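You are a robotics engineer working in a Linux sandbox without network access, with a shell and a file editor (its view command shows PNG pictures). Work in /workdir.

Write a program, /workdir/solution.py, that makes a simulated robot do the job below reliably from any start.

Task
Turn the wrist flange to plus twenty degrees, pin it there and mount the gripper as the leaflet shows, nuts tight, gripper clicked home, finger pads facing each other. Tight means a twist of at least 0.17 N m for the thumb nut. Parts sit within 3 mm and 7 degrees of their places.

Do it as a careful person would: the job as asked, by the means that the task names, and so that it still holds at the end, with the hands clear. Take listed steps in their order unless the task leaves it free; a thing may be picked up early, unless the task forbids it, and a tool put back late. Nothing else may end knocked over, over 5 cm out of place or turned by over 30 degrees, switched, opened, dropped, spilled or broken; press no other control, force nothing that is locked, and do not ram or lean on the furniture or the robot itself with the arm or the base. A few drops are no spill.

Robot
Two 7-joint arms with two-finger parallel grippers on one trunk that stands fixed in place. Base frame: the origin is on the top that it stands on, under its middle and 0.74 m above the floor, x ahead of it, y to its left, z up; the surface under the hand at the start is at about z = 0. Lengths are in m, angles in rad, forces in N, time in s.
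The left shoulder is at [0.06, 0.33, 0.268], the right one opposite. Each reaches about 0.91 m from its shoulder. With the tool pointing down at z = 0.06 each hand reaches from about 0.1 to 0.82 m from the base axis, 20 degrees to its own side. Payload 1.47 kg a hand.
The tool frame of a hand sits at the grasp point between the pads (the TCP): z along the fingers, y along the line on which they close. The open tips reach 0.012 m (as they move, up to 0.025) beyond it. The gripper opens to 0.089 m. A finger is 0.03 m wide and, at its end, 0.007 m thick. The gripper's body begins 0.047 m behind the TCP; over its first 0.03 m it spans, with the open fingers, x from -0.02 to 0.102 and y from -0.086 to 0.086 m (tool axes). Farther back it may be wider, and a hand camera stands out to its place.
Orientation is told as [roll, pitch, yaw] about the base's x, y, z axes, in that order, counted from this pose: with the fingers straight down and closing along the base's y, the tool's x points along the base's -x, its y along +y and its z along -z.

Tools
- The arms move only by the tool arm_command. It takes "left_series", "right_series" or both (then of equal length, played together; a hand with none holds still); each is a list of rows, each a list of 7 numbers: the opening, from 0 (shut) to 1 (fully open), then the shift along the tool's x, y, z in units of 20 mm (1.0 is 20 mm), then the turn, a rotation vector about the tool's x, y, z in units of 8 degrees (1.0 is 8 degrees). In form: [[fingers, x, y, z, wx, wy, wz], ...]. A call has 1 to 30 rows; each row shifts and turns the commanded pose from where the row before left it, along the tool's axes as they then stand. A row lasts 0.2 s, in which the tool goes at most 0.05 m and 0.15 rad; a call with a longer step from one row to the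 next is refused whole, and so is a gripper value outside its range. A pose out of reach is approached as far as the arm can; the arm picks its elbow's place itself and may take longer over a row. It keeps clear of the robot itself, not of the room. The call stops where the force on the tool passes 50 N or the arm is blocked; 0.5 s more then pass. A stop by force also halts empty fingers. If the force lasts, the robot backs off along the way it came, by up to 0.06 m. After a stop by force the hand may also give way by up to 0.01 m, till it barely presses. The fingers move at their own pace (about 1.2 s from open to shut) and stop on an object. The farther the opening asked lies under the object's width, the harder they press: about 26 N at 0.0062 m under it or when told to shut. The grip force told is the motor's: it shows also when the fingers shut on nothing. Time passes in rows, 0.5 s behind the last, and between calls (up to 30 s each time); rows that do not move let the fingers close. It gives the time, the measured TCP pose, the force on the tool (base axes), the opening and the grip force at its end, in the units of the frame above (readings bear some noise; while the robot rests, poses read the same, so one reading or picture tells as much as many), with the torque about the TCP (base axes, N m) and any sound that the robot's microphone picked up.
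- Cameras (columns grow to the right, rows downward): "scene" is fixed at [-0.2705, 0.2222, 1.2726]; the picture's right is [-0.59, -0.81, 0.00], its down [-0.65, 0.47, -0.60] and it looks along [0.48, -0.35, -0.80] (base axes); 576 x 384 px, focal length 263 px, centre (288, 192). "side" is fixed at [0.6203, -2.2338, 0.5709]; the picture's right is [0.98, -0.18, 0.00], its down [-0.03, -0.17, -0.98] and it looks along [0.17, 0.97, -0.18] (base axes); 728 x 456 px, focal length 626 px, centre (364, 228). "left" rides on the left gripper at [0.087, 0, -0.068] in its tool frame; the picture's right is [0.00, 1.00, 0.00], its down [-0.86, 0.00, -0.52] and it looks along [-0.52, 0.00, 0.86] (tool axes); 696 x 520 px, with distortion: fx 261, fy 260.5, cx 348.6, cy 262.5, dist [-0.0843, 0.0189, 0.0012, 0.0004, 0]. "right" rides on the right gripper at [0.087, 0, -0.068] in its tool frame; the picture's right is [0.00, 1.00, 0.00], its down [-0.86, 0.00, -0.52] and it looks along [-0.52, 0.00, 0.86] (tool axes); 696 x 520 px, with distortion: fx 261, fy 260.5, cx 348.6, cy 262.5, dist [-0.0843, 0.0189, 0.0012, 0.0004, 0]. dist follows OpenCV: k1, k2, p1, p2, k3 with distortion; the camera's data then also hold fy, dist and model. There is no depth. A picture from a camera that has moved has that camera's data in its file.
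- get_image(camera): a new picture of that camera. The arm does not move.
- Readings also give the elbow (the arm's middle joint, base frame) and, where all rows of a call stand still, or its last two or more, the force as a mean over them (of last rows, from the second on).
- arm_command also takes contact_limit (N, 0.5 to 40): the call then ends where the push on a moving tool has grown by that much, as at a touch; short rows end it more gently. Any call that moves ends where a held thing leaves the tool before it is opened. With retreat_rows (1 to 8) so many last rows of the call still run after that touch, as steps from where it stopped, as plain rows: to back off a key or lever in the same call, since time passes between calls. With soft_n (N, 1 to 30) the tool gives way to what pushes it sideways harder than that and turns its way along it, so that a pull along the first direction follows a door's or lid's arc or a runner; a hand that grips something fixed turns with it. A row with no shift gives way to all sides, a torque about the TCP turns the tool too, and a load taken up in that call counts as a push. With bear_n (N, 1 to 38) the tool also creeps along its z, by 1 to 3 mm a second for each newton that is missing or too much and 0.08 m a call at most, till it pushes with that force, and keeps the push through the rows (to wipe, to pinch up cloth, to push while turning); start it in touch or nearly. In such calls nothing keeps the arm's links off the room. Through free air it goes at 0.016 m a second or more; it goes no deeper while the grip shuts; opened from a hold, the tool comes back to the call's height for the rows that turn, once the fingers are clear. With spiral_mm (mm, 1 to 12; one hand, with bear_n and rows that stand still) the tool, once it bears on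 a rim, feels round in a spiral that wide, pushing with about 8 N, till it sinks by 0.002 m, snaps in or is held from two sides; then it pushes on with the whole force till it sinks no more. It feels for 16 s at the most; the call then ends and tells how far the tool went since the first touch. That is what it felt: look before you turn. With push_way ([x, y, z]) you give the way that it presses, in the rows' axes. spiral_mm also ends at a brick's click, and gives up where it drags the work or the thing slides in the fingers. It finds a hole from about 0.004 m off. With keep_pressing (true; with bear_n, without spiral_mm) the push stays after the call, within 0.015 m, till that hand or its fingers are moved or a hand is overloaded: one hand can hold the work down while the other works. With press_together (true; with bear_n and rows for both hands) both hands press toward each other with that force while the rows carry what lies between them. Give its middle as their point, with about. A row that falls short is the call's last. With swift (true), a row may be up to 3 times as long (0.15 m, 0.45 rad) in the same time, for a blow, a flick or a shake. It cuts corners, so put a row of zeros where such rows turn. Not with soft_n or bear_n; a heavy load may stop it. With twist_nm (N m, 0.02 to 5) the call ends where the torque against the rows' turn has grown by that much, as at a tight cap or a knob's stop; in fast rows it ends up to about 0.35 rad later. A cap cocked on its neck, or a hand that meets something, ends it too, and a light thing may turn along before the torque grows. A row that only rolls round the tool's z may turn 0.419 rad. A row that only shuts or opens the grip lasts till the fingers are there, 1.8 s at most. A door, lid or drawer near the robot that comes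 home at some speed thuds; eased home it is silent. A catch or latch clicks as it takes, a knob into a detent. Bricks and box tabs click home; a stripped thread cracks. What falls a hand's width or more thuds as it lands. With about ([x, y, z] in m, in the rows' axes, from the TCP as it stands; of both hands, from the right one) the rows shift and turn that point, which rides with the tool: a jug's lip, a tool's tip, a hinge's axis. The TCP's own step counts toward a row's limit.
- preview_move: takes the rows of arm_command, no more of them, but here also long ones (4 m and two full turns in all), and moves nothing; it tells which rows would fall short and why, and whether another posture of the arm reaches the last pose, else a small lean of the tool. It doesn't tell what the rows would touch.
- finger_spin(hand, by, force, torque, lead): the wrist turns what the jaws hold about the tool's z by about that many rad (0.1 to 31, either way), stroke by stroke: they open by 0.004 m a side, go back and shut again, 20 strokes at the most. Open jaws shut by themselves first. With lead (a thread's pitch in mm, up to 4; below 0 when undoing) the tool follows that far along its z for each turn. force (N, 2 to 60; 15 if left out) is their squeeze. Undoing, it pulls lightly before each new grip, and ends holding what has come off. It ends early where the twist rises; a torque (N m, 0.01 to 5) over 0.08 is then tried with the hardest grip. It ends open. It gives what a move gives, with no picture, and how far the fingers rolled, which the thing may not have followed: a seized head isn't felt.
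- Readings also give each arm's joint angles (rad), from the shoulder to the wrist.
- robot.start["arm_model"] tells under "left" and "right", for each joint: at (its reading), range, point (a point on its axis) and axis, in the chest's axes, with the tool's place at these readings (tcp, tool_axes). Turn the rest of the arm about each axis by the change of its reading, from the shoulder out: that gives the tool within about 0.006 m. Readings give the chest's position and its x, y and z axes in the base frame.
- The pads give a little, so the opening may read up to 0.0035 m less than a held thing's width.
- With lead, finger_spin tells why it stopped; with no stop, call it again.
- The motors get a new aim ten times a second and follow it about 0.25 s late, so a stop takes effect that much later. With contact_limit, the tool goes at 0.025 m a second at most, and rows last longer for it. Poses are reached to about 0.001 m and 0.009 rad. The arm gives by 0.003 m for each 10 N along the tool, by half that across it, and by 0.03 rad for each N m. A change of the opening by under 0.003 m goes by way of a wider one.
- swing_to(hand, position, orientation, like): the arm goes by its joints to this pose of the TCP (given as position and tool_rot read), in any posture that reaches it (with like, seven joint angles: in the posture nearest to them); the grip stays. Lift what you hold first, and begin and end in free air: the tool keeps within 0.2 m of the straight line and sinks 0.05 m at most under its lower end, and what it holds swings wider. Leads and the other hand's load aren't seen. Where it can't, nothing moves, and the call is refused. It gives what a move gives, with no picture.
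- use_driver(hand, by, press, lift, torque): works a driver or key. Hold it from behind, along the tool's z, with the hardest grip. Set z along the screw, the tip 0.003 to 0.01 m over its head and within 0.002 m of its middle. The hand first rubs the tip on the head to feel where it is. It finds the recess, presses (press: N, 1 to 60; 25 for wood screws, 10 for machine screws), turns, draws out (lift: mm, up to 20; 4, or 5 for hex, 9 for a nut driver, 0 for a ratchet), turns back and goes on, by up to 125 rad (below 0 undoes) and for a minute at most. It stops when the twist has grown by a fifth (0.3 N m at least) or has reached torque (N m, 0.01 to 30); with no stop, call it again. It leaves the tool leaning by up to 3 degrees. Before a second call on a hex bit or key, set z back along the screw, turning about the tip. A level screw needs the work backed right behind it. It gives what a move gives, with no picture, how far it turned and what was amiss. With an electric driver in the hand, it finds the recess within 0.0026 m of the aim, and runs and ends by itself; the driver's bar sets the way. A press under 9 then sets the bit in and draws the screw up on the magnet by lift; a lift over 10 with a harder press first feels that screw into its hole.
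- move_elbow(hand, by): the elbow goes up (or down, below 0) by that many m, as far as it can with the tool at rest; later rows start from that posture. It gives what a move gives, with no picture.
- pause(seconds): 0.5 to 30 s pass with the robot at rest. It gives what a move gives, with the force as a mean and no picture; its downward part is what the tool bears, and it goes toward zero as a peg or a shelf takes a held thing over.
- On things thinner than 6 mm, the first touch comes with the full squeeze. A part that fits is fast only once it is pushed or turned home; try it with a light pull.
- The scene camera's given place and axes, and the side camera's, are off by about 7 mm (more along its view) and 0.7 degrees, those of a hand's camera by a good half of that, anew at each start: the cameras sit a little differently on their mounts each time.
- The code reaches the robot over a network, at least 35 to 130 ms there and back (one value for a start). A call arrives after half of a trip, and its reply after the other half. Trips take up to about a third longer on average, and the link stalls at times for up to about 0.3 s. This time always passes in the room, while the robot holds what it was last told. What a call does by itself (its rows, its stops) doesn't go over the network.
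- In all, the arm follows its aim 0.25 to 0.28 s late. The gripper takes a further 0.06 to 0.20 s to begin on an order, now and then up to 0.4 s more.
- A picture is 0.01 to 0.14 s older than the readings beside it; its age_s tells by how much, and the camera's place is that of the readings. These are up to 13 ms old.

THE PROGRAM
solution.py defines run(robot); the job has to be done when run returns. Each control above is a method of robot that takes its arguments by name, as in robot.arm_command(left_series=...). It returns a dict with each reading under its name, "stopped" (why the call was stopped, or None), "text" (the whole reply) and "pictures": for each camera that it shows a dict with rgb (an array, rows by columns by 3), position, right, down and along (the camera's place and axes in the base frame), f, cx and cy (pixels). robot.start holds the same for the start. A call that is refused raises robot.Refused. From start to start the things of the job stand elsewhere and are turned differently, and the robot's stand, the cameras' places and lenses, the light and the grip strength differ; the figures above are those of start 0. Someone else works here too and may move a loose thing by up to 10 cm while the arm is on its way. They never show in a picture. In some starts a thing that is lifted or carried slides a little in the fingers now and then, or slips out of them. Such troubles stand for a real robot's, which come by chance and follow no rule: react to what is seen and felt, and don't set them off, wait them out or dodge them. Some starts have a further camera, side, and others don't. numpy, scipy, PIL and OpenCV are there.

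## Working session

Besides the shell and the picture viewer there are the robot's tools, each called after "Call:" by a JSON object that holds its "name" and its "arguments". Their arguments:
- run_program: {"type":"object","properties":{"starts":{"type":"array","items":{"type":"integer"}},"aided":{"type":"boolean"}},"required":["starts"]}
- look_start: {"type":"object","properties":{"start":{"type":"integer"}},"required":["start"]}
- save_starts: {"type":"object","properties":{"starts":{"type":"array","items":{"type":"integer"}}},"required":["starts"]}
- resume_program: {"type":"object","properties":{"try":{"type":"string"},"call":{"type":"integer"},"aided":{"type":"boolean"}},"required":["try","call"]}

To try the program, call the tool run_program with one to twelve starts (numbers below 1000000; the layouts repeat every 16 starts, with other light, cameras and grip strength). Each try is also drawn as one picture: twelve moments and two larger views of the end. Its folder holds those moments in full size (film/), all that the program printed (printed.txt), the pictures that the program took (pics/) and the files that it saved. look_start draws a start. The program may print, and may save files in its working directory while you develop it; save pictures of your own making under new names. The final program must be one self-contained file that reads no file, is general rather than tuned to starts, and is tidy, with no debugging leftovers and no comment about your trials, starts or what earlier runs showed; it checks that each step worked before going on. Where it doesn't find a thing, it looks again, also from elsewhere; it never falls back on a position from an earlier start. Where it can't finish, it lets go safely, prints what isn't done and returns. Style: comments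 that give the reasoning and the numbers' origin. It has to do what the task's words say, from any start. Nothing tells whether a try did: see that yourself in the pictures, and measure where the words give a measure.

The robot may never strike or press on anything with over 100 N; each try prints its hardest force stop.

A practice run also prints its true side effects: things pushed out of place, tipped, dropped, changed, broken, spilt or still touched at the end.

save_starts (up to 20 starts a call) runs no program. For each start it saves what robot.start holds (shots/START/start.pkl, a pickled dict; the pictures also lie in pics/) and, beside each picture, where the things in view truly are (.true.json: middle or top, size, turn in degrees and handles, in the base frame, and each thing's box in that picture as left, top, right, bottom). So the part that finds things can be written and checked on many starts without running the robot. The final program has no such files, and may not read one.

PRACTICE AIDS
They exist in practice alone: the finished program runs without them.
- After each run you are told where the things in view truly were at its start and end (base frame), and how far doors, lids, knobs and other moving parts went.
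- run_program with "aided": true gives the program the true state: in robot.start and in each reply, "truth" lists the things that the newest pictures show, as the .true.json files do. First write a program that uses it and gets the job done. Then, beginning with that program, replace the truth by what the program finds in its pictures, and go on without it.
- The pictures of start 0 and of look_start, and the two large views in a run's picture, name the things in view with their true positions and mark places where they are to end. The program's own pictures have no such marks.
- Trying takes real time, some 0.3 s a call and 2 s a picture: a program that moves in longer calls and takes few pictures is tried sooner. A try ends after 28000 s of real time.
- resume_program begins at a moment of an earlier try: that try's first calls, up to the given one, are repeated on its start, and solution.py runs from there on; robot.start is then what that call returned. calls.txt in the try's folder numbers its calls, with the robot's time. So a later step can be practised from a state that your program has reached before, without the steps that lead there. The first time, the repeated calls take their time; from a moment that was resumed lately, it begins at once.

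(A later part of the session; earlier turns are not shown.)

```bash
cd /workdir; sleep 5; sed -n 481,870p solution.py
```

```text
def cloud(shape):
    """Points all over a shape, thinned out to one in each small cube; those on edges come first."""
    points = np.r_[shape.edges[shape.edges[:, 12] != OUTLINE, :3], shape.skin[:, :3]]
    return points[np.unique(np.round(points / max(3 * MM, 1.5 * shape.spacing)), axis=0, return_index=True)[1]]

# --------------------------------------------------------------------------------------------
# Pictures, and fitting shapes to their edges
# --------------------------------------------------------------------------------------------

def sample(image, pixels):
    """Bilinear values of an image at an array of (column, row) places."""
    flat = pixels.reshape(-1, 2).astype(np.float32)
    rows = -(-len(flat) // 1024)                # remap takes no map longer than 32767 a side
    grid = np.zeros((max(rows, 1) * 1024, 2), np.float32)
    grid[:len(flat)] = flat
    values = cv2.remap(image, grid.reshape(-1, 1024, 2), None, cv2.INTER_LINEAR,
                       borderMode=cv2.BORDER_REPLICATE)
    return values.reshape(len(grid), -1)[:len(flat)].reshape(pixels.shape[:-1] + image.shape[2:])


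class Mount:
    """A hand camera's place on its tool: as the robot tells it, and how far that is off."""

    def __init__(self):
        self.readings = []
        self.told = np.eye(4)
        self.error = np.eye(4)

    def note(self, camera_in_tool):
        """The tool's angles read noisier than the camera's, so their relation is averaged."""
        self.readings.append(camera_in_tool)
        self.told = np.mean(self.readings, 0)
        self.told[:3, :3] = Rotation.from_matrix(self.told[:3, :3]).as_matrix()


class View:
    """One picture of a hand camera."""

    def __init__(self, picture, mount, tool, opening):
        self.mount, self.opening = mount, opening
        axes = np.c_[picture["right"], picture["down"], picture["along"]]
        self.told = motion(picture["position"], Rotation.from_matrix(axes).as_rotvec())
        mount.note(inverse(tool) @ self.told)
        self.focal = np.array([picture["f"], picture.get("fy", picture["f"])])
        self.centre = np.array([picture["cx"], picture["cy"]]) - 0.5      # counted from pixel middles
        self.distortion = picture.get("dist", np.zeros(5))
        self.raw = np.asarray(picture["rgb"], np.uint8)
        self.size = np.array(self.raw.shape[1::-1])
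        self.hand = hand_outline(opening)
        self.before = None      # an earlier picture from about the same place, if there is one
        self.parts = []         # in such a one, the loose parts as (shape, pose)

    @property
    def camera(self):
        return self.told @ self.mount.error

    @property
    def tool(self):
        return self.told @ inverse(self.mount.told)

    def pixels(self, local):
        """Where points given in the camera's axes show (OpenCV's lens model)."""
        k1, k2, p1, p2, k3 = self.distortion
        depth = np.maximum(local[..., 2], 1e-3)
        x, y = local[..., 0] / depth, local[..., 1] / depth
        r2 = x * x + y * y
        gain = 1 + r2 * (k1 + r2 * (k2 + r2 * k3))
        return np.stack([x * gain + 2 * p1 * x * y + p2 * (r2 + 2 * x * x),
                         y * gain + 2 * p2 * x * y + p1 * (r2 + 2 * y * y)], -1) * self.focal + self.centre

    def project(self, points):
        return self.pixels(apply(inverse(self.camera), points))

    def sees(self, points, blockers=(), margin=1.5 * MM):
        """Which points lie in the picture, behind neither the hand nor a (shape, pose) given."""
        at = self.project(points)
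        seen = ((at > 4) & (at < self.size - 5)).all(-1)
        for shape, T in [(self.hand, self.tool), *blockers]:
            back = inverse(T)
            seen[seen] = ~shape.hides(apply(back, points[seen]), apply(back, self.camera[:3, 3]), margin)
        return seen


def window(view, pixels):
    """The piece of the picture round those pixels, wide enough to filter, and their places in it."""
    flat = pixels.reshape(-1, 2)
    low = np.clip(flat.min(0, initial=math.inf) - 6, 0, view.size - 8).astype(int)
    high = np.clip(flat.max(0, initial=0) + 8, low + 8, view.size).astype(int)
    return view.raw[low[1]:high[1], low[0]:high[0]].astype(np.float32), pixels - low


def slopes(image):
    """A smoothed picture and its slopes across and down. The root evens out dark and bright edges;
    it is scaled to keep the slopes of mid grey."""
    tone = cv2.GaussianBlur(np.sqrt(image + 30) * 24, (0, 0), 0.8)
    return tone, cv2.Sobel(tone, -1, 1, 0) / 8, cv2.Sobel(tone, -1, 0, 1) / 8


def edge_strength(view, pixels, normals, looks):
    """How clearly the picture shows, at each pixel, an edge that runs square to its normal."""
    image, pixels = window(view, pixels)
    tone, across, down = slopes(image)
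    nx, ny = normals[..., :1], normals[..., 1:]
    gx, gy = sample(across, pixels), sample(down, pixels)
    strength = (norm(gx * nx + gy * ny) - 0.5 * norm(gy * nx - gx * ny)) / math.sqrt(3)
    if (looks > STEP).any():
        xx, xy, yy = (sample(cv2.Sobel(tone, -1, *order), pixels) / 4 for order in ((2, 0), (1, 1), (0, 2)))
        bend = (xx * nx * nx + 2 * xy * nx * ny + yy * ny * ny).mean(-1)
        strength = np.where(looks == DARK_LINE, bend, np.where(looks == BRIGHT_LINE, -bend, strength))
    return strength


def edges_in_view(view, shape, T, blockers=()):
    """A posed shape's visible edge points: in its own axes, as pixels, their normals and looks."""
    points, directions, looks = shape.edges_seen_from(apply(inverse(T), view.camera[:3, 3]))
    seen = view.sees(apply(T, points), blockers)
    points, directions = points[seen], directions[seen]
    pixels = view.project(apply(T, points))
    along = unit(view.project(apply(T, points + 0.1 * MM * directions)) - pixels)
    return points, pixels, along[:, ::-1] * (1, -1), looks[seen]


FAINT_EDGE = 2.0    # grey levels per pixel: above the grain, below a steel edge against the table


def nearest_edges(view, pixels, normals, looks, reach):
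    """Offset along each normal to the likeliest edge within reach, and a trust from 0 to 1."""
    steps = np.arange(-reach - 0.5, reach + 0.75, 0.5)
    profile = edge_strength(view, pixels[:, None] + steps[:, None] * normals[:, None],
                            normals[:, None], looks[:, None])
    before, here, after = profile[:, :-2], profile[:, 1:-1], profile[:, 2:]
    peaks = np.where((here >= before) & (here > after), np.maximum(here - FAINT_EDGE / 2, 0), 0)
    best = np.arange(len(pixels)), (np.sqrt(peaks) * np.exp(-(steps[1:-1] / reach) ** 2)).argmax(1)
    curve = np.minimum(before[best] - 2 * here[best] + after[best], -1e-6)
    vertex = np.clip(0.25 * (before[best] - after[best]) / curve, -0.5, 0.5)     # of the parabola through the peak
    offsets = steps[1:-1][best[1]] + vertex
    return offsets, peaks[best] ** 2 / (peaks[best] ** 2 + FAINT_EDGE ** 2)


def fit(scene, spread, reaches=(6, 4, 3, 2, 1.5, 1.5)):
    """Fit parameters to picture edges by robust Gauss-Newton steps with a shrinking search.

    scene(x) lists (view, shape, pose, blockers); x starts at zero and is expected within spread
    of it; the reaches of the search are in pixels. Returns x and the share of the shapes' visible
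    edges that the pictures confirm.
    """
    spread = np.asarray(spread, float)
    x, support = np.zeros(len(spread)), 0.0
    for reach in reaches:
        matches, offsets, trusts = [], [], []
        for view, shape, T, blockers in scene(x):
            points, pixels, normals, looks = edges_in_view(view, shape, T, blockers)
            offset, trust = nearest_edges(view, pixels, normals, looks, reach)
            matches.append((points, pixels, normals))
            offsets.append(offset)
            trusts.append(trust)
        offsets, trusts = np.concatenate(offsets), np.concatenate(trusts)
        if len(offsets) < 12:
            return x, 0.0
        jacobian = np.array([
            np.concatenate([((view.project(apply(T, points)) - pixels) * normals).sum(1)
                            for (view, _, T, _), (points, pixels, normals) in zip(scene(x + nudge), matches)])
            for nudge in np.diag(spread) * 0.01]).T / 0.01
        step = np.zeros(len(x))
        for _ in range(6):
            weights = trusts / (1 + ((offsets - jacobian @ step) / (0.3 * reach)) ** 2)
            step = np.linalg.solve((jacobian.T * weights) @ jacobian + np.eye(len(x)),
                                   (jacobian.T * weights) @ offsets - x / spread)
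        x = x + step * spread
        support = np.mean(trusts * np.exp(-(offsets - jacobian @ step) ** 2 / 2))
    scene(x)
    return x, float(support)


# --------------------------------------------------------------------------------------------
# Finding things
# --------------------------------------------------------------------------------------------

CELL = 4 * MM
# The table within the arms' reach, as a grid of points.
GROUND = np.stack(np.meshgrid(np.arange(-0.07, 0.76, CELL), np.arange(-0.6, 0.6, CELL), 0, indexing="ij"), -1)[:, :, 0]


def shades(view, pixels):
    """How blue, how green and how light the picture is at those pixels, as logarithms."""
    image, pixels = window(view, pixels)
    red, green, blue = np.moveaxis(np.log(sample(cv2.GaussianBlur(image, (0, 0), 0.8), pixels) + 15), -1, 0)
    return np.stack([blue - red, green - (red + blue) / 2, (red + green + blue) / 3], -1)


@functools.lru_cache(maxsize=20)
def table_shade(view):
    """Of all large faces in view the table is the bluest: paper, steel and floor are warmer."""
    points = GROUND[::4, ::4].reshape(-1, 3)
    found = shades(view, view.project(points[view.sees(points)]))
    return np.median(found[found[:, 0] > np.percentile(found[:, 0], 85) - 0.12], 0)


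def tints(view, pixels):
    """Shades measured against the table's, which takes out the camera's exposure and colour cast."""
    return shades(view, pixels) - table_shade(view)


def shows(colour, tint):
    """From 0 to 1, how well tints pass for a colour; "any" stands for all but the table's. Each
    threshold spans the gap between the tints of that paint, lit or shaded, and of its neighbours."""
    blue, green, light = np.moveaxis(tint, -1, 0)
    hue = green / np.maximum(-blue, 0.1)    # about -0.35 for red, -0.05 for orange, 0.2 for brass
    if colour == "red":
        return ramp(-blue, 0.35, 0.65) * ramp(-hue, 0.16, 0.26)
    if colour == "orange":
        return ramp(-blue, 0.45, 0.75) * ramp(hue, -0.26, -0.16) * ramp(hue, 0.24, 0.1)
    if colour == "blue":
        return ramp(blue, 0.15, 0.35)
    if colour == "black":
        return ramp(-light, 0.1, 0.55) * ramp(abs(blue + 0.15), 0.5, 0.3)
    foreign = np.max([ramp(abs(blue), 0.07, 0.18), ramp(abs(green), 0.05, 0.12),
                      ramp(-light, 0.4, 0.7), ramp(light, 0.28, 0.45)], 0)
    if colour == "brass":                   # its glare is nearly white
        return np.maximum(ramp(-blue, 0.33, 0.55) * ramp(hue, 0.02, 0.1), 0.6 * foreign * ramp(light, 0.15, 0.4))
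    if colour == "paper":
        return ramp(-blue, 0.12, 0.25) * ramp(light, -0.3, -0.1)
    if colour in ("steel", "shiny"):
        grey = foreign * ramp(abs(blue + 0.2), 0.35, 0.22)
        return grey * ramp(light, -0.9, -0.45) if colour == "steel" else grey
    return foreign


def novelty(view, points):
    """From 0 to 1, how much a picture differs at those points from the earlier one. This tells a
    fallen steel part from the steel of the stand. All counts as new where a loose part was."""
    before = view.before
    if before is None:
        return np.ones(len(points))
    slack = 1.5 * np.array([[0, 0], [1, 0], [0, 1], [-1, 0], [0, -1]])[:, None]     # pixels
    change = tints(view, view.project(points)) - tints(before, before.project(points) + slack)
    return np.where(before.sees(points, before.parts), ramp(norm(change * (2, 2, 1)).min(0), 0.05, 0.2), 1)


def likeness(shape, T, views, blockers, reach=1.5):
    """From 0 to 1, how well the pictures show the shape at that pose, by colours and by edges.
    None if it lies out of their sight."""
    colours, edges = [], []
    for view in views:
        points, paint, facing = shape.skin_seen_from(apply(inverse(T), view.camera[:3, 3]))
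        weights = facing * view.sees(apply(T, points), blockers)
        if weights.sum() > 0.4 * facing.sum():
            tint = tints(view, view.project(apply(T, points)))
            shares = weights / weights.sum() * novelty(view, apply(T, points))
            colours.append(sum(shows(c, tint[paint == c]) @ shares[paint == c] for c in set(paint)))
            offsets, trusts = nearest_edges(view, *edges_in_view(view, shape, T, blockers)[1:], reach)
            edges += list(trusts * np.exp(-(offsets / reach) ** 2))
    return math.sqrt(np.mean(colours) * np.mean(edges)) if edges else None


def slide_to_edges(shape, T, views, blockers, reaches=(5, 4, 3, 2, 1.5, 1.5), turn=10 * DEG):
    """The pose, shifted and turned on what it rests on, that the pictures' edges confirm best."""
    middle = apply(T, shape.corners.mean(0))

    def moved(x):
        return about(middle, pose(x[0], x[1], 0, x[2])) @ T

    x, _ = fit(lambda x: [(view, shape, moved(x), blockers) for view in views], [5 * MM, 5 * MM, turn], reaches)
    return moved(x)


def lean_to_edges(shape, T, views, blockers):
    """The pose that the pictures' edges confirm best if the thing may also be propped up on something."""
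    middle = apply(T, shape.corners.mean(0))

    def moved(x):
        return about(middle, motion(x[:3], x[3:])) @ T

    x, _ = fit(lambda x: [(view, shape, moved(x), blockers) for view in views],
               [4 * MM] * 3 + [10 * DEG] * 3, (9, 9, 6, 6, 4, 3, 2, 1.5, 1.5))
    return moved(x)


def plan_view(views, height, colour, blockers):
    """A map of the level at that height: how consistently the pictures show each cell in the
    colour, and as something other than the table. Only what truly lies there does so in all."""
    points = GROUND + (0, 0, height)
    totals = np.zeros((3, *GROUND.shape[:2]), np.float32)
    for view in views:
        coarse = points[::2, ::2]
        seen = view.sees(coarse.reshape(-1, 3), blockers, 4 * MM).reshape(coarse.shape[:2])
        seen = ndimage.minimum_filter(seen.repeat(2, 0).repeat(2, 1), 2, origin=-1)[:len(points), :points.shape[1]]
        tint = tints(view, view.project(points[seen]))
        totals[:, seen] += [shows("any", tint) * novelty(view, points[seen]), shows(colour, tint), np.ones(len(tint))]
    occupied, coloured = totals[:2] / (totals[2] + 0.7)     # a cell that few pictures show counts for less
    return occupied ** 2 * coloured


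def edge_maps(view):
    """For eight directions, whether an edge runs that way within a pixel or two (0 to 255)."""
    _, across, down = slopes(view.raw.astype(np.float32))
    maps = []
    for angle in np.arange(8) * math.pi / 8:
        c, s = math.cos(angle), math.sin(angle)
        strength = np.maximum(norm(across * c + down * s) - norm(down * c - across * s), 0)
        maps.append(cv2.GaussianBlur(255 * strength ** 2 / (strength ** 2 + 12 * FAINT_EDGE ** 2), (0, 0), 1))
    return np.array(maps, np.uint8)


def rough_likeness(shape, T, shifts, views):
    """A quick likeness, from a few points of the shape, for each of many level shifts of it."""
    colours, edges = np.zeros((2, len(shifts)))
    for view in views:
        def shifted(points):
            at = view.project(apply(T, points)[:, None] + np.eye(3, k=-1) * MM)
            return at[:, :1] + shifts / MM @ (at[:, 1:] - at[:, :1])

        eye = apply(inverse(T), view.camera[:3, 3])
        points, paint, facing = (a[::len(a) // 50 + 1] for a in shape.skin_seen_from(eye))
        tint = tints(view, shifted(points))
        colours += sum(facing[paint == c] @ shows(c, tint[paint == c]) for c in set(paint)) / facing.sum()
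        points, directions, _ = (a[::len(a) // 70 + 1] for a in shape.edges_seen_from(eye))
        along = view.project(apply(T, points + MM * directions)) - view.project(apply(T, points))
        sector = np.round(np.arctan2(along[:, :1], -along[:, 1:]) * 8 / math.pi).astype(int) % 8
        at = np.clip(shifted(points) + 0.5, 0, view.size - 1).astype(int)
        edges += edge_maps(view)[sector, at[..., 1], at[..., 0]].mean(0)
    return colours * edges


def best_pose(kind, rest, place, views, blockers):
    """The likeliest pose, with its likeness, of a thing whose key point is near the place."""
    place = np.r_[place[:2], apply(rest, kind.key_point)[2]]
    views = sorted((view for view in views if view.sees(place[None], blockers)[0]),
                   key=lambda view: norm(view.camera[:3, 3] - place))[:6]
    centred = pose(*-apply(rest, kind.key_point)[:2]) @ rest
    radius = norm(apply(centred, kind.shape.corners)[:, :2]).max()
    span = np.arange(-8, 9) * np.clip(radius / 7, 1.5 * MM, 3 * MM)
    shifts = np.array(list(itertools.product(span, span)))
    # Turns that move the rim by 6 mm at most; a round thing on its end needs only one.
    symmetry = kind.symmetry if abs(rest[2, 2]) > 0.999 else 1
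    guesses = []
    for yaw in np.arange(0, 2 * math.pi / symmetry, min(6 * MM / radius, 15 * DEG)) if symmetry else [0.0]:
        T = pose(*place[:2], 0, yaw) @ centred
        scores = rough_likeness(kind.shape, T, shifts, views)
        guesses.append((scores.max(), pose(*shifts[scores.argmax()]) @ T))
    poses = [slide_to_edges(kind.shape, T, views, blockers) for _, T in sorted(guesses, key=first)[-3:] if views]
    return max([(0, rest)] + [(likeness(kind.shape, T, views, blockers) or 0, T) for T in poses], key=first)


def ledge(blockers, points, level):
    """Under which of the points there is something to rest on at that level."""
    under = points * (1, 1, 0) + (0, 0, level - 2 * MM)
    return np.any([shape.contains(apply(inverse(T), under)) for shape, T in blockers
                   if shape not in (TRUNK, EASEL)] + [np.full(points.shape[:-1], level < MM)], 0)


def candidates(kind, rests, level, views, blockers):
    """Yields (likeness, pose) for the few blobs in the plan view that suit the kind best."""
    rests = [raised(rest, level) for rest in rests]
    height = np.median([apply(rest, kind.key_point)[2] for rest in rests])
    blobs = plan_view(views, height, kind.key[0], blockers)
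    blobs *= ndimage.binary_dilation(ledge(blockers, GROUND, level), iterations=3)
    for shape, T in blockers:
        blobs[shape.contains(apply(inverse(T), GROUND + (0, 0, level + 6 * MM)), 2 * MM)] = 0
    # Streaks and patches longer than the thing, such as the table's rim, are taken off.
    size = 2 * norm(kind.shape.corners - kind.key_point).max()
    cells = round(size / CELL)
    blobs = cv2.GaussianBlur(blobs, (0, 0), 1.2)
    blobs = np.minimum(ndimage.white_tophat(blobs, (1, cells)), ndimage.white_tophat(blobs, (cells, 1)))
    for _ in range(4):
        if blobs.max() < 0.05:
            return
        near = norm(GROUND - GROUND.reshape(-1, 3)[blobs.argmax()]) < 0.8 * size
        own = ndimage.binary_propagation(blobs == blobs.max(), mask=near & (blobs > 0.5 * blobs.max()))
        yield max((best_pose(kind, rest, GROUND[own].mean(0), views, blockers) for rest in rests), key=first)
        blobs[ndimage.binary_dilation(own, iterations=3)] = 0


# Glare and shadows hide some of a thing's colour and edges, which leaves it a likeness of 0.6 to
# 0.9. Clutter matches about half of either at most, the bare table under a third.
DOUBTFUL, LIKELY, CERTAIN = 0.35, 0.5, 0.68


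def search(kind, views, blockers):
    """The pose of one thing of the kind that stands on the table, or None."""
    best = (LIKELY, None)
    for found in candidates(kind, kind.rests[:1], 0, views, blockers):
        best = max(best, found, key=first)
        if best[0] > CERTAIN:
            break
    return best[1]


def find_easel(views, blockers):
```

```bash
cd /workdir; sleep 5; sed -n 871,1300p solution.py
```

```text
    """The easel's pose, from the straight edge, as long as it is wide, where its paper begins."""
    paper = np.sqrt(plan_view(views, 4 * MM, "paper", blockers))
    span = np.arange(-60, 61) * CELL
    patch = np.stack(np.meshgrid(span, span, 0, indexing="ij"), -1)[:, :, 0]
    guesses = []
    for yaw in np.arange(-60, 61) * DEG:
        x, y, _ = np.moveaxis(apply(pose(yaw=-yaw), patch), -1, 0)
        step = cv2.filter2D(paper, -1, np.clip(x / CELL, -1, 1) * np.exp(-(x / 0.02) ** 2) * (abs(y) < 0.21))
        guesses.append((step.max(), pose(*GROUND.reshape(-1, 3)[step.argmax()], yaw)))
    return slide_to_edges(EASEL, max(guesses, key=first)[1], views, blockers, (8, 5, 3), 2 * DEG)


# --------------------------------------------------------------------------------------------
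# One arm
# --------------------------------------------------------------------------------------------

FULL_OPENING = 0.089
DOWN = np.diag([-1.0, 1.0, -1.0, 1.0])      # the tool with the fingers straight down, yaw 0
WRIST = (0, 0, -0.25)                       # the wrist joint in the tool's axes, from the arm model
SHOULDERS = {"left": np.array([0.06, 0.33]), "right": np.array([0.06, -0.33])}
TRAVEL_HEIGHT = 0.30                        # a held part then passes over the finished work (0.22 m)


class Setback(Exception):
    """A step did not work out this time."""


def tool_pose(position, yaw):
    """The tool pointing straight down."""
    return pose(*position, yaw) @ DOWN


def aloft(T, height=TRAVEL_HEIGHT):
    return raised(T, max(0.0, height - T[2, 3]))


def steps(path, stride, turn):
    """The poses along a path of waypoints, at most that far and that angle apart."""
    poses = path[:1]
    for here, goal in itertools.pairwise(path):
        shift, rotation = goal[:3, 3] - here[:3, 3], turn_between(here, goal)
        count = max(1, math.ceil(norm(shift) / stride), math.ceil(norm(rotation) / turn))
        poses += [motion(shift * share) @ here @ motion(turn=rotation * share)
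                  for share in np.arange(1, count + 1) / count]
    return poses


class Arm:
    """Moves one arm along waypoints in the base frame, and keeps its newest readings."""

    def __init__(self, robot, side, heard):
        self.robot, self.side, self.state = robot, side, robot.start
        self.sign = 1 if side == "left" else -1
        self.shoulder = SHOULDERS[side]
        self.mount = Mount()
        self.heard = heard                  # all sounds so far, a list that both arms add to
        self.load = None                    # the plan by which it holds a part
        self.way_back = []                  # waypoints to pass before it may rise, while it is under something
        self.barred = False                 # whether the robot's own body has been in its way
        self.aim = self.tool                # the commanded pose, which the rows build on
        self.fingers = min(1.0, self.opening / FULL_OPENING)

    @property
    def tool(self):
        turn = Rotation.from_euler("xyz", self.state[f"{self.side}_tool_rot"]).as_rotvec()
        return motion(self.state[f"{self.side}_position"], turn) @ DOWN

    @property
    def opening(self):
        return self.state[f"{self.side}_gripper_width"]

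    @property
    def force(self):
        return np.array(self.state[f"{self.side}_force"])

    @property
    def joints(self):
        return np.array(self.state[f"{self.side}_joint angles"])

    def look(self):
        picture = self.robot.get_image(camera=self.side)["pictures"][self.side]
        return View(picture, self.mount, self.tool, self.opening)

    def posture(self, T):
        """The wrist's bearing and distance from the shoulder, and the hand's twist. The twist is
        about the last joint's angle: zero with the camera outermost, at its stop near a half turn."""
        out = apply(T, WRIST)[:2] - self.shoulder
        bearing = math.atan2(out[1], out[0])
        return np.array([bearing, norm(out), wrap(yaw_of(T @ DOWN) + math.pi - bearing)])

    def over(self, position, twist):
        """The tool pointing down at that position, with that twist."""
        return tool_pose(position, self.posture(tool_pose(position, 0))[0] + math.pi + twist)

    def arc(self, start, end):
        """Waypoints that lead the wrist round the shoulder, and the twist not across its stop. A hand that
        leans inward on the way is taken farther out, so that what it holds does not brush the shoulder."""
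        before, after = self.posture(start), self.posture(end)
        leans = [turn_between(tool_pose((0, 0, 0), yaw_of(T @ DOWN)), T) for T in (start, end)]
        count = math.ceil(max(*abs(after - before)[[0, 2]] / (0.5, 1.5), norm(leans[1] - leans[0]) / 0.6) + 1e-9)
        path, radii = [], [norm(T[:2, 3] - self.shoulder) for T in (start, end)]
        for share in np.arange(1, count) / count:
            bearing, distance, twist = before + share * (after - before)
            T = tool_pose((0, 0, start[2, 3] + share * (end[2, 3] - start[2, 3])), twist + bearing - math.pi)
            T = T @ motion(turn=leans[0] + share * (leans[1] - leans[0]))
            T[:2, 3] = self.shoulder + apply(pose(yaw=bearing), (distance, 0, 0))[:2] - apply(T, WRIST)[:2]
            out = T[:2, 3] - self.shoulder
            T[:2, 3] += unit(out) * max(0, min(0.2, np.interp(share, (0, 1), radii)) - norm(out))
            path.append(T)
        return path + [end]

    def route(self, start, end):
        """Straight up, across over everything, straight down."""
        return [aloft(start), *self.arc(aloft(start), aloft(end)), end]

    def series(self, poses):
        """The rows that lead through the poses, in arm_command's units of 20 mm and 8 degrees."""
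        rows = [[self.fingers, *((inverse(A) @ B)[:3, 3] / 0.02).tolist(), *(turn_between(A, B) / (8 * DEG)).tolist()]
                for A, B in itertools.pairwise(poses)]
        return {f"{self.side}_series": rows}

    def reaches(self, path):
        """Whether the robot's preview finds all of the path in reach."""
        try:
            reply = self.robot.preview_move(**self.series(steps([self.aim, *path], 4.0, 4.0)))
        except self.robot.Refused:
            return False
        return "fall short" not in reply["text"]

    def call(self, control, **arguments):
        self.state = control(**arguments)
        self.heard += re.findall(r"\w+", " ".join(re.findall(r"heard: (.*)", self.state["text"])))
        return self.state

    def follow(self, path, stride=0.04, turn=0.14, **options):
        """Run through the waypoints. False if the arm was stopped or fell short. The rows stay
        under the robot's limits of 0.05 m and 0.15 rad a row and 30 rows a call."""
        poses = steps([self.aim, *path], stride, turn)
        for begin in range(0, len(poses) - 1, 30):
            piece = poses[begin:begin + 31]
            reply = self.call(self.robot.arm_command, **self.series(piece), **options)
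            if reply["stopped"] or "out of reach" in reply["text"]:
                # After a touch the aim stays on the path, as far along as the tool got.
                tool = self.tool
                self.barred |= "robot's body" in reply["text"]
                got = min(steps(piece, stride / 20, turn / 20), key=lambda T: separation(T, tool))
                self.aim = got if separation(got, tool) < 4 * MM else tool
                return False
            self.aim = piece[-1]
        return True

    def move(self, path, **options):
        if not self.follow(path, **options):
            raise Setback(f"the {self.side} arm did not get through ({self.state['stopped'] or 'out of reach'})")

    def travel(self, target):
        self.move(self.route(self.aim, target))

    def approach(self, target):
        """Go to a pose close by, making good on the way most of the 1 mm that the arm is off its
        aim. Not all of it, since the readings bear some noise."""
        off_aim = (inverse(self.aim) @ self.tool)[:3, 3], turn_between(self.aim, self.tool)
        self.aim = self.aim @ motion(0.7 * off_aim[0], 0.7 * off_aim[1])
        self.move([target], stride=0.01, contact_limit=20)

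    def push(self, depth, force, stride=1.5 * MM):
        """Go down (or up, below zero) by that much at most. True if that force was met on the way."""
        return not self.follow([raised(self.aim, -depth)], stride=stride, contact_limit=force)

    def feel_in(self, force):
        """Let the robot feel for the hole under the held part and push it in. True if it went in."""
        down = (-self.aim[2, :3]).tolist()
        reply = self.call(self.robot.arm_command, **self.series([self.aim] * 4),
                          bear_n=force, spiral_mm=4, push_way=down)
        self.aim = motion((self.tool - self.aim)[:3, 3]) @ self.aim
        return "it sank" in reply["text"]

    def relax(self):
        """Take the strain out of the arm, which gives 0.3 mm a newton along the tool, half that across."""
        for _ in range(2):
            if norm(self.force) > 4:
                self.follow([self.aim @ motion(self.force @ self.aim[:3, :3] * (0.15, 0.15, 0.3) * MM)])

    def set_opening(self, width):
        self.fingers = float(np.clip(width / FULL_OPENING, 0, 1))
        self.follow([self.aim])

    def rise(self):
        """Go straight up to the travel height. Where the robot's own body bars that, edge upward
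        toward the open space ahead of the shoulder."""
        self.follow(self.way_back, stride=0.015)
        self.way_back = []
        for aside in (0, 0.02, 0.04, 0.06):
            if self.aim[2, 3] > TRAVEL_HEIGHT - MM or self.follow([aloft(self.aim)]):
                return
            outward = unit(self.shoulder + (0.35, 0) - self.aim[:2, 3])
            self.follow([pose(*aside * outward, 0.02) @ self.aim], stride=0.005, contact_limit=5)

    def unwind(self):
        """Rise and turn the hand away from its stop, where its pose does not tell which way it is wound."""
        self.rise()
        self.move([self.aim @ motion(turn=(0, 0, 0.2 * self.sign * self.joints[-1]))])

    @property
    def rest(self):
        """A pose out on its own side, where the arm leaves the other one the whole table."""
        return self.over(apply(pose(*self.shoulder, TRAVEL_HEIGHT, self.sign * 58 * DEG), (0.44, 0, 0)), 0)

    def swing(self, target):
        """Go by the joints to an upright pose, with the arm in one plane and the elbow up."""
        bearing, _, twist = self.posture(target)
        like = [-self.sign * bearing, -0.3, 0, 2.1, 0, 1.3, self.sign * twist]
        with contextlib.suppress(self.robot.Refused):       # the arm then works on as it is
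            reply = self.call(self.robot.swing_to, hand=self.side, position=target[:3, 3].tolist(),
                              orientation=[0.0, 0.0, yaw_of(target @ DOWN)], like=[float(angle) for angle in like])
            self.aim, self.barred = self.tool if reply["stopped"] else target, False

    def straighten(self):
        """Rise, and swing the arm free if it has caught on the robot's body or has wound up: its first
        and third joints can turn against each other with the tool at rest, till one is at its stop."""
        self.rise()
        if (self.barred or abs(self.joints[2]) > 1.2) and self.aim[2, 3] > TRAVEL_HEIGHT - 0.02:
            height = TRAVEL_HEIGHT + 0.06       # a swing may sink by 0.05 m
            self.follow([aloft(self.aim, height)])
            upright = tool_pose((*apply(self.aim, WRIST)[:2], height), yaw_of(self.aim @ DOWN))
            self.swing(aloft(self.rest, height) if self.barred else upright)

    def park(self):
        if separation(self.aim, self.rest) > 0.07:
            self.straighten()
            self.travel(self.rest)


# --------------------------------------------------------------------------------------------
# What is where
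# --------------------------------------------------------------------------------------------

UPRIGHT = np.eye(4)
STOCK = {PLATE: 1, GRIPPER: 1, BLOCK: 1, PIN: 1, NUT: 2, FINGER: 2, DOWEL: 1}    # the plainest first
# What a fallen part may lie on: table, the stand's foot, pin block, dial, flange, mounted plate.
LEVELS = np.array([0, 8, 30, 95, 110, 121]) * MM
MIN_CLEARANCE = 1 * MM


@dataclass(eq=False)
class Thing:
    """A thing that has been found."""
    kind: Kind
    pose: np.ndarray
    seat: np.ndarray = None     # where it sits on the flange, once it does

    @property
    def place(self):
        return apply(self.pose, self.kind.key_point)

    @property
    def level(self):
        """The height of what it rests on."""
        return apply(self.pose, self.kind.shape.corners)[:, 2].min()


class Room:
    """What a hand has to keep clear of."""

    def __init__(self, blockers, stand=STAND_HULL):
        self.trunk, *others = [apply(T, cloud(stand if shape is STAND else shape)) for shape, T in blockers]
        self.things = np.concatenate(others)
        self.points = np.r_[self.trunk, self.things]
        self.bare = self if stand is STAND else Room(blockers, STAND)   # with the space under the dial open
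        self.free_spots, self.prospects = {}, {}    # worked out once, when they are asked for

    def free_spot(self, arm):
        """The roomiest place on the table that is handy for the arm, and well away from the table's
        sides. With 12 cm all round, the hand can come from any side."""
        if arm not in self.free_spots:
            spots = np.array([apply(pose(*arm.shoulder, 0, bearing * DEG), (distance, 0, 0))[:2]
                              for bearing in range(-40, 41, 5) for distance in (0.26, 0.30, 0.34)])
            space = np.array([min(0.12, norm(self.points[:, :2] - spot).min()) for spot in spots])
            self.free_spots[arm] = spots[np.argmax(space - 0.1 * abs(spots[:, 1]) - (abs(spots[:, 1]) > 0.45))]
        return self.free_spots[arm]

    def strain(self, arm, tool, opening, berth=MIN_CLEARANCE):
        """How awkward a pose of the hand is; infinite if it is out of the question. All costs are
        on one scale, on which 1 stands for 8 mm of room, or for a lean of about 40 degrees."""
        bearing, distance, twist = arm.posture(tool)
        cramp = min(norm(apply(tool, WRIST)[:2] - shoulder) for shoulder in SHOULDERS.values())
        # By the arm model, the wrist comes no nearer to a shoulder, and the arm stretches no farther;
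        # the last joint stops at 3.05 rad. The tool never points upward.
        if cramp < 0.17 or distance > 0.66 or abs(twist) > 2.9 or tool[2, 2] > 0.1:
            return math.inf
        if lowest(tool, hand_boxes(opening)) < MIN_CLEARANCE:
            return math.inf
        off_trunk = clearance(tool, opening, self.trunk)
        room = min(off_trunk, clearance(tool, opening, self.things))
        if room < berth or self.meets_wrist(tool, bearing):
            return math.inf
        # The cost rises toward each of those limits, and toward the trunk, which the robot keeps off.
        return (8 * MM / room + 3 * ramp(off_trunk, 0.02, 0.01) + 40 * max(0, 0.22 - cramp)
                + distance + 10 * max(0, distance - 0.5) + 0.1 * abs(twist) + 3 * max(0, abs(twist) - 2.4)
                + 1.5 * math.acos(max(-1, min(1, -tool[2, 2]))))

    def meets_wrist(self, tool, bearing):
        """The wrist's housing, 0.09 m thick, sits 0.076 m off the tool's axis, on whichever side the arm
        happens to put it. Only a tool that points away from the shoulder has it underneath, and the
        forearm with it, which then comes nearly level and needs another 0.06 m."""
        height, outward = apply(tool, WRIST)[2], apply(pose(yaw=-bearing), tool[:3, 2])[0] > 0.2
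        local = apply(inverse(tool), self.things[outward | (self.things[:, 2] > height - 0.07)]) - WRIST
        return (height < 0.045 + 0.076 * norm(tool[:2, 2]) + 0.06 * outward
                or ((abs(local[:, 2]) < 0.05) & (norm(local[:, :2]) < 0.12)).any())


class Bench:
    """The two arms, and what their cameras have found out about the table."""

    def __init__(self, robot):
        self.heard = []
        self.arms = [Arm(robot, side, self.heard) for side in SHOULDERS]
        self.stand = self.easel = None
        self.stand_for = {}     # each arm's own measure of the stand; they differ by under 1 mm
        self.angle = 0.0
        self.things = []
        self.first_survey = []  # pictures from before any part was moved
        self.fruitless = 0      # surveys in a row that left something unfound
        self.mirages = []       # places where a part seemed to be and was not

    def use(self, arm):
        """One arm works at a time, with the other out of the way. It comes first in the list."""
        for other in self.arms:
            if other is not arm:
                other.park()
        self.arms.sort(key=lambda other: other is not arm)
        return arm

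    def flange(self, arm=None):
        return self.stand_for.get(arm, self.stand) @ pose(yaw=self.angle)

    def loose(self, kind=None):
        return [t for t in self.things if t.seat is None and kind in (None, t.kind)]

    def free_seats(self, kind):
        return [seat for seat in SEATS.get(kind, []) if all(t.seat is not seat for t in self.things)]

    def missing(self):
        return [kind for kind, count in STOCK.items() for _ in range(count - sum(t.kind is kind for t in self.things))]

    def blockers(self, but=None):
        """All that is known, as (shape, pose), beginning with the robot's own trunk."""
        placed = [(TRUNK, UPRIGHT)]
        if self.easel is not None:
            placed += [(EASEL, self.easel)]
        if self.stand is not None:
            placed += [(STAND, self.stand), (FLANGE, self.flange())]
        return placed + [(t.kind.shape, t.pose) for t in self.things if t is not but]

    def survey(self, arm):
        """Pictures from above that cover the arm's half of the table. While something stays
        unfound, they take in the table's far end, and every second set is made from new places."""
        self.use(arm).fingers = 1.0
        arm.straighten()
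        # x, y, extra height and yaw in degrees. The pictures overlap by more than half, so that
        # each part shows from several sides; the last one looks between the column and the mast.
        stops = [(0.33, 0.42, 0, 180), (0.34, 0.22, 0, 180), (0.34, 0.05, 0, 160), (0.19, 0.13, 0, 95)]
        if self.fruitless:
            stops = [(0.57, 0.18, 0.04, 170), (0.58, 0.42, 0.04, 180)] + stops      # well above the easel
        detour = apply(pose(yaw=self.fruitless), (0.03 * (self.fruitless % 2), 0, 0))
        views = []
        for x, y, higher, yaw in stops:
            T = tool_pose(detour + (x, arm.sign * y, TRAVEL_HEIGHT + higher), arm.sign * yaw * DEG)
            if arm.follow(arm.route(arm.aim, T)):
                views.append(arm.look())
        return views

    def find_stand(self, views):
        """Find the flange by its orange tab. The dial under it has to show too, since the leaflet
        bears pictures of the flange."""
        flange = search(DISC, views, self.blockers())
        if flange is None:
            raise Setback("the wrist flange was not found")
        score, self.angle = max((likeness(STAND, flange @ pose(yaw=-angle), views, [(FLANGE, flange)], 3) or 0, angle)
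                                for angle in DIAL)
        if score < LIKELY:
            raise Setback("the flange's dial was not found")
        self.stand = flange @ pose(yaw=-self.angle)

    def calibrate(self, arm, overviews):
        """Fit the camera's true place on the hand together with the stand's pose. Close pictures
        from all round fix the camera's offset, and the overviews fix its angles. Returns them all."""
        views = list(overviews)
        for twist, back, height in ((-120, 20, 180), (-60, 50, 170), (0, 0, 190), (60, 50, 170), (120, 20, 180)):
            T = arm.over((*self.stand[:2, 3], height * MM), twist * DEG) @ pose(-back * MM)
            arm.move(arm.route(arm.aim, T) if twist == -120 else arm.arc(arm.aim, T))
            views.append(arm.look())

        def scene(x):
            arm.mount.error = motion(x[:3], x[3:6])
            stand = self.stand @ pose(x[6], x[7], 0, x[8])
            flange = stand @ pose(yaw=self.angle + x[9])
            return [term for view in views
                    for term in ((view, STAND, stand, [(FLANGE, flange)]), (view, FLANGE, flange, []))]

        # The camera's stated error, then that of the stand's pose as the overviews gave it.
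        spread = [4 * MM, 4 * MM, 6 * MM] + [0.4 * DEG] * 3 + [5 * MM, 5 * MM, 3 * DEG, 3 * DEG]
        x, support = fit(scene, spread, (16, 16, 12, 12, 9, 6, 4, 3, 2, 1.5, 1.5))
        if support < 0.6:       # a true fit confirms about 0.8 of the edges
            arm.mount.error = np.eye(4)
            raise Setback(f"the {arm.side} camera could not be calibrated on the stand")
        self.stand = self.stand_for[arm] = self.stand @ pose(x[6], x[7], 0, x[8])
        self.angle += x[9]
        return views

    def get_bearings(self):
        """Find the stand, calibrate both cameras on it, then find the easel and the parts."""
        self.stand, overviews, views = None, [], []
        for arm in self.arms:
            arm.unwind()
        try:
            for arm in list(self.arms):
                own = self.survey(arm)
                overviews += own
                if self.stand is None:
                    self.find_stand(own)
                views += self.calibrate(arm, own)
        except Setback:
            self.fruitless += 1
            self.use(self.arms[1])      # the other camera looks first next time
            raise
        self.easel = find_easel(views, self.blockers())
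        for kind in self.missing():
            score, T = self.in_holes(kind, views)
            if score < LIKELY:
```

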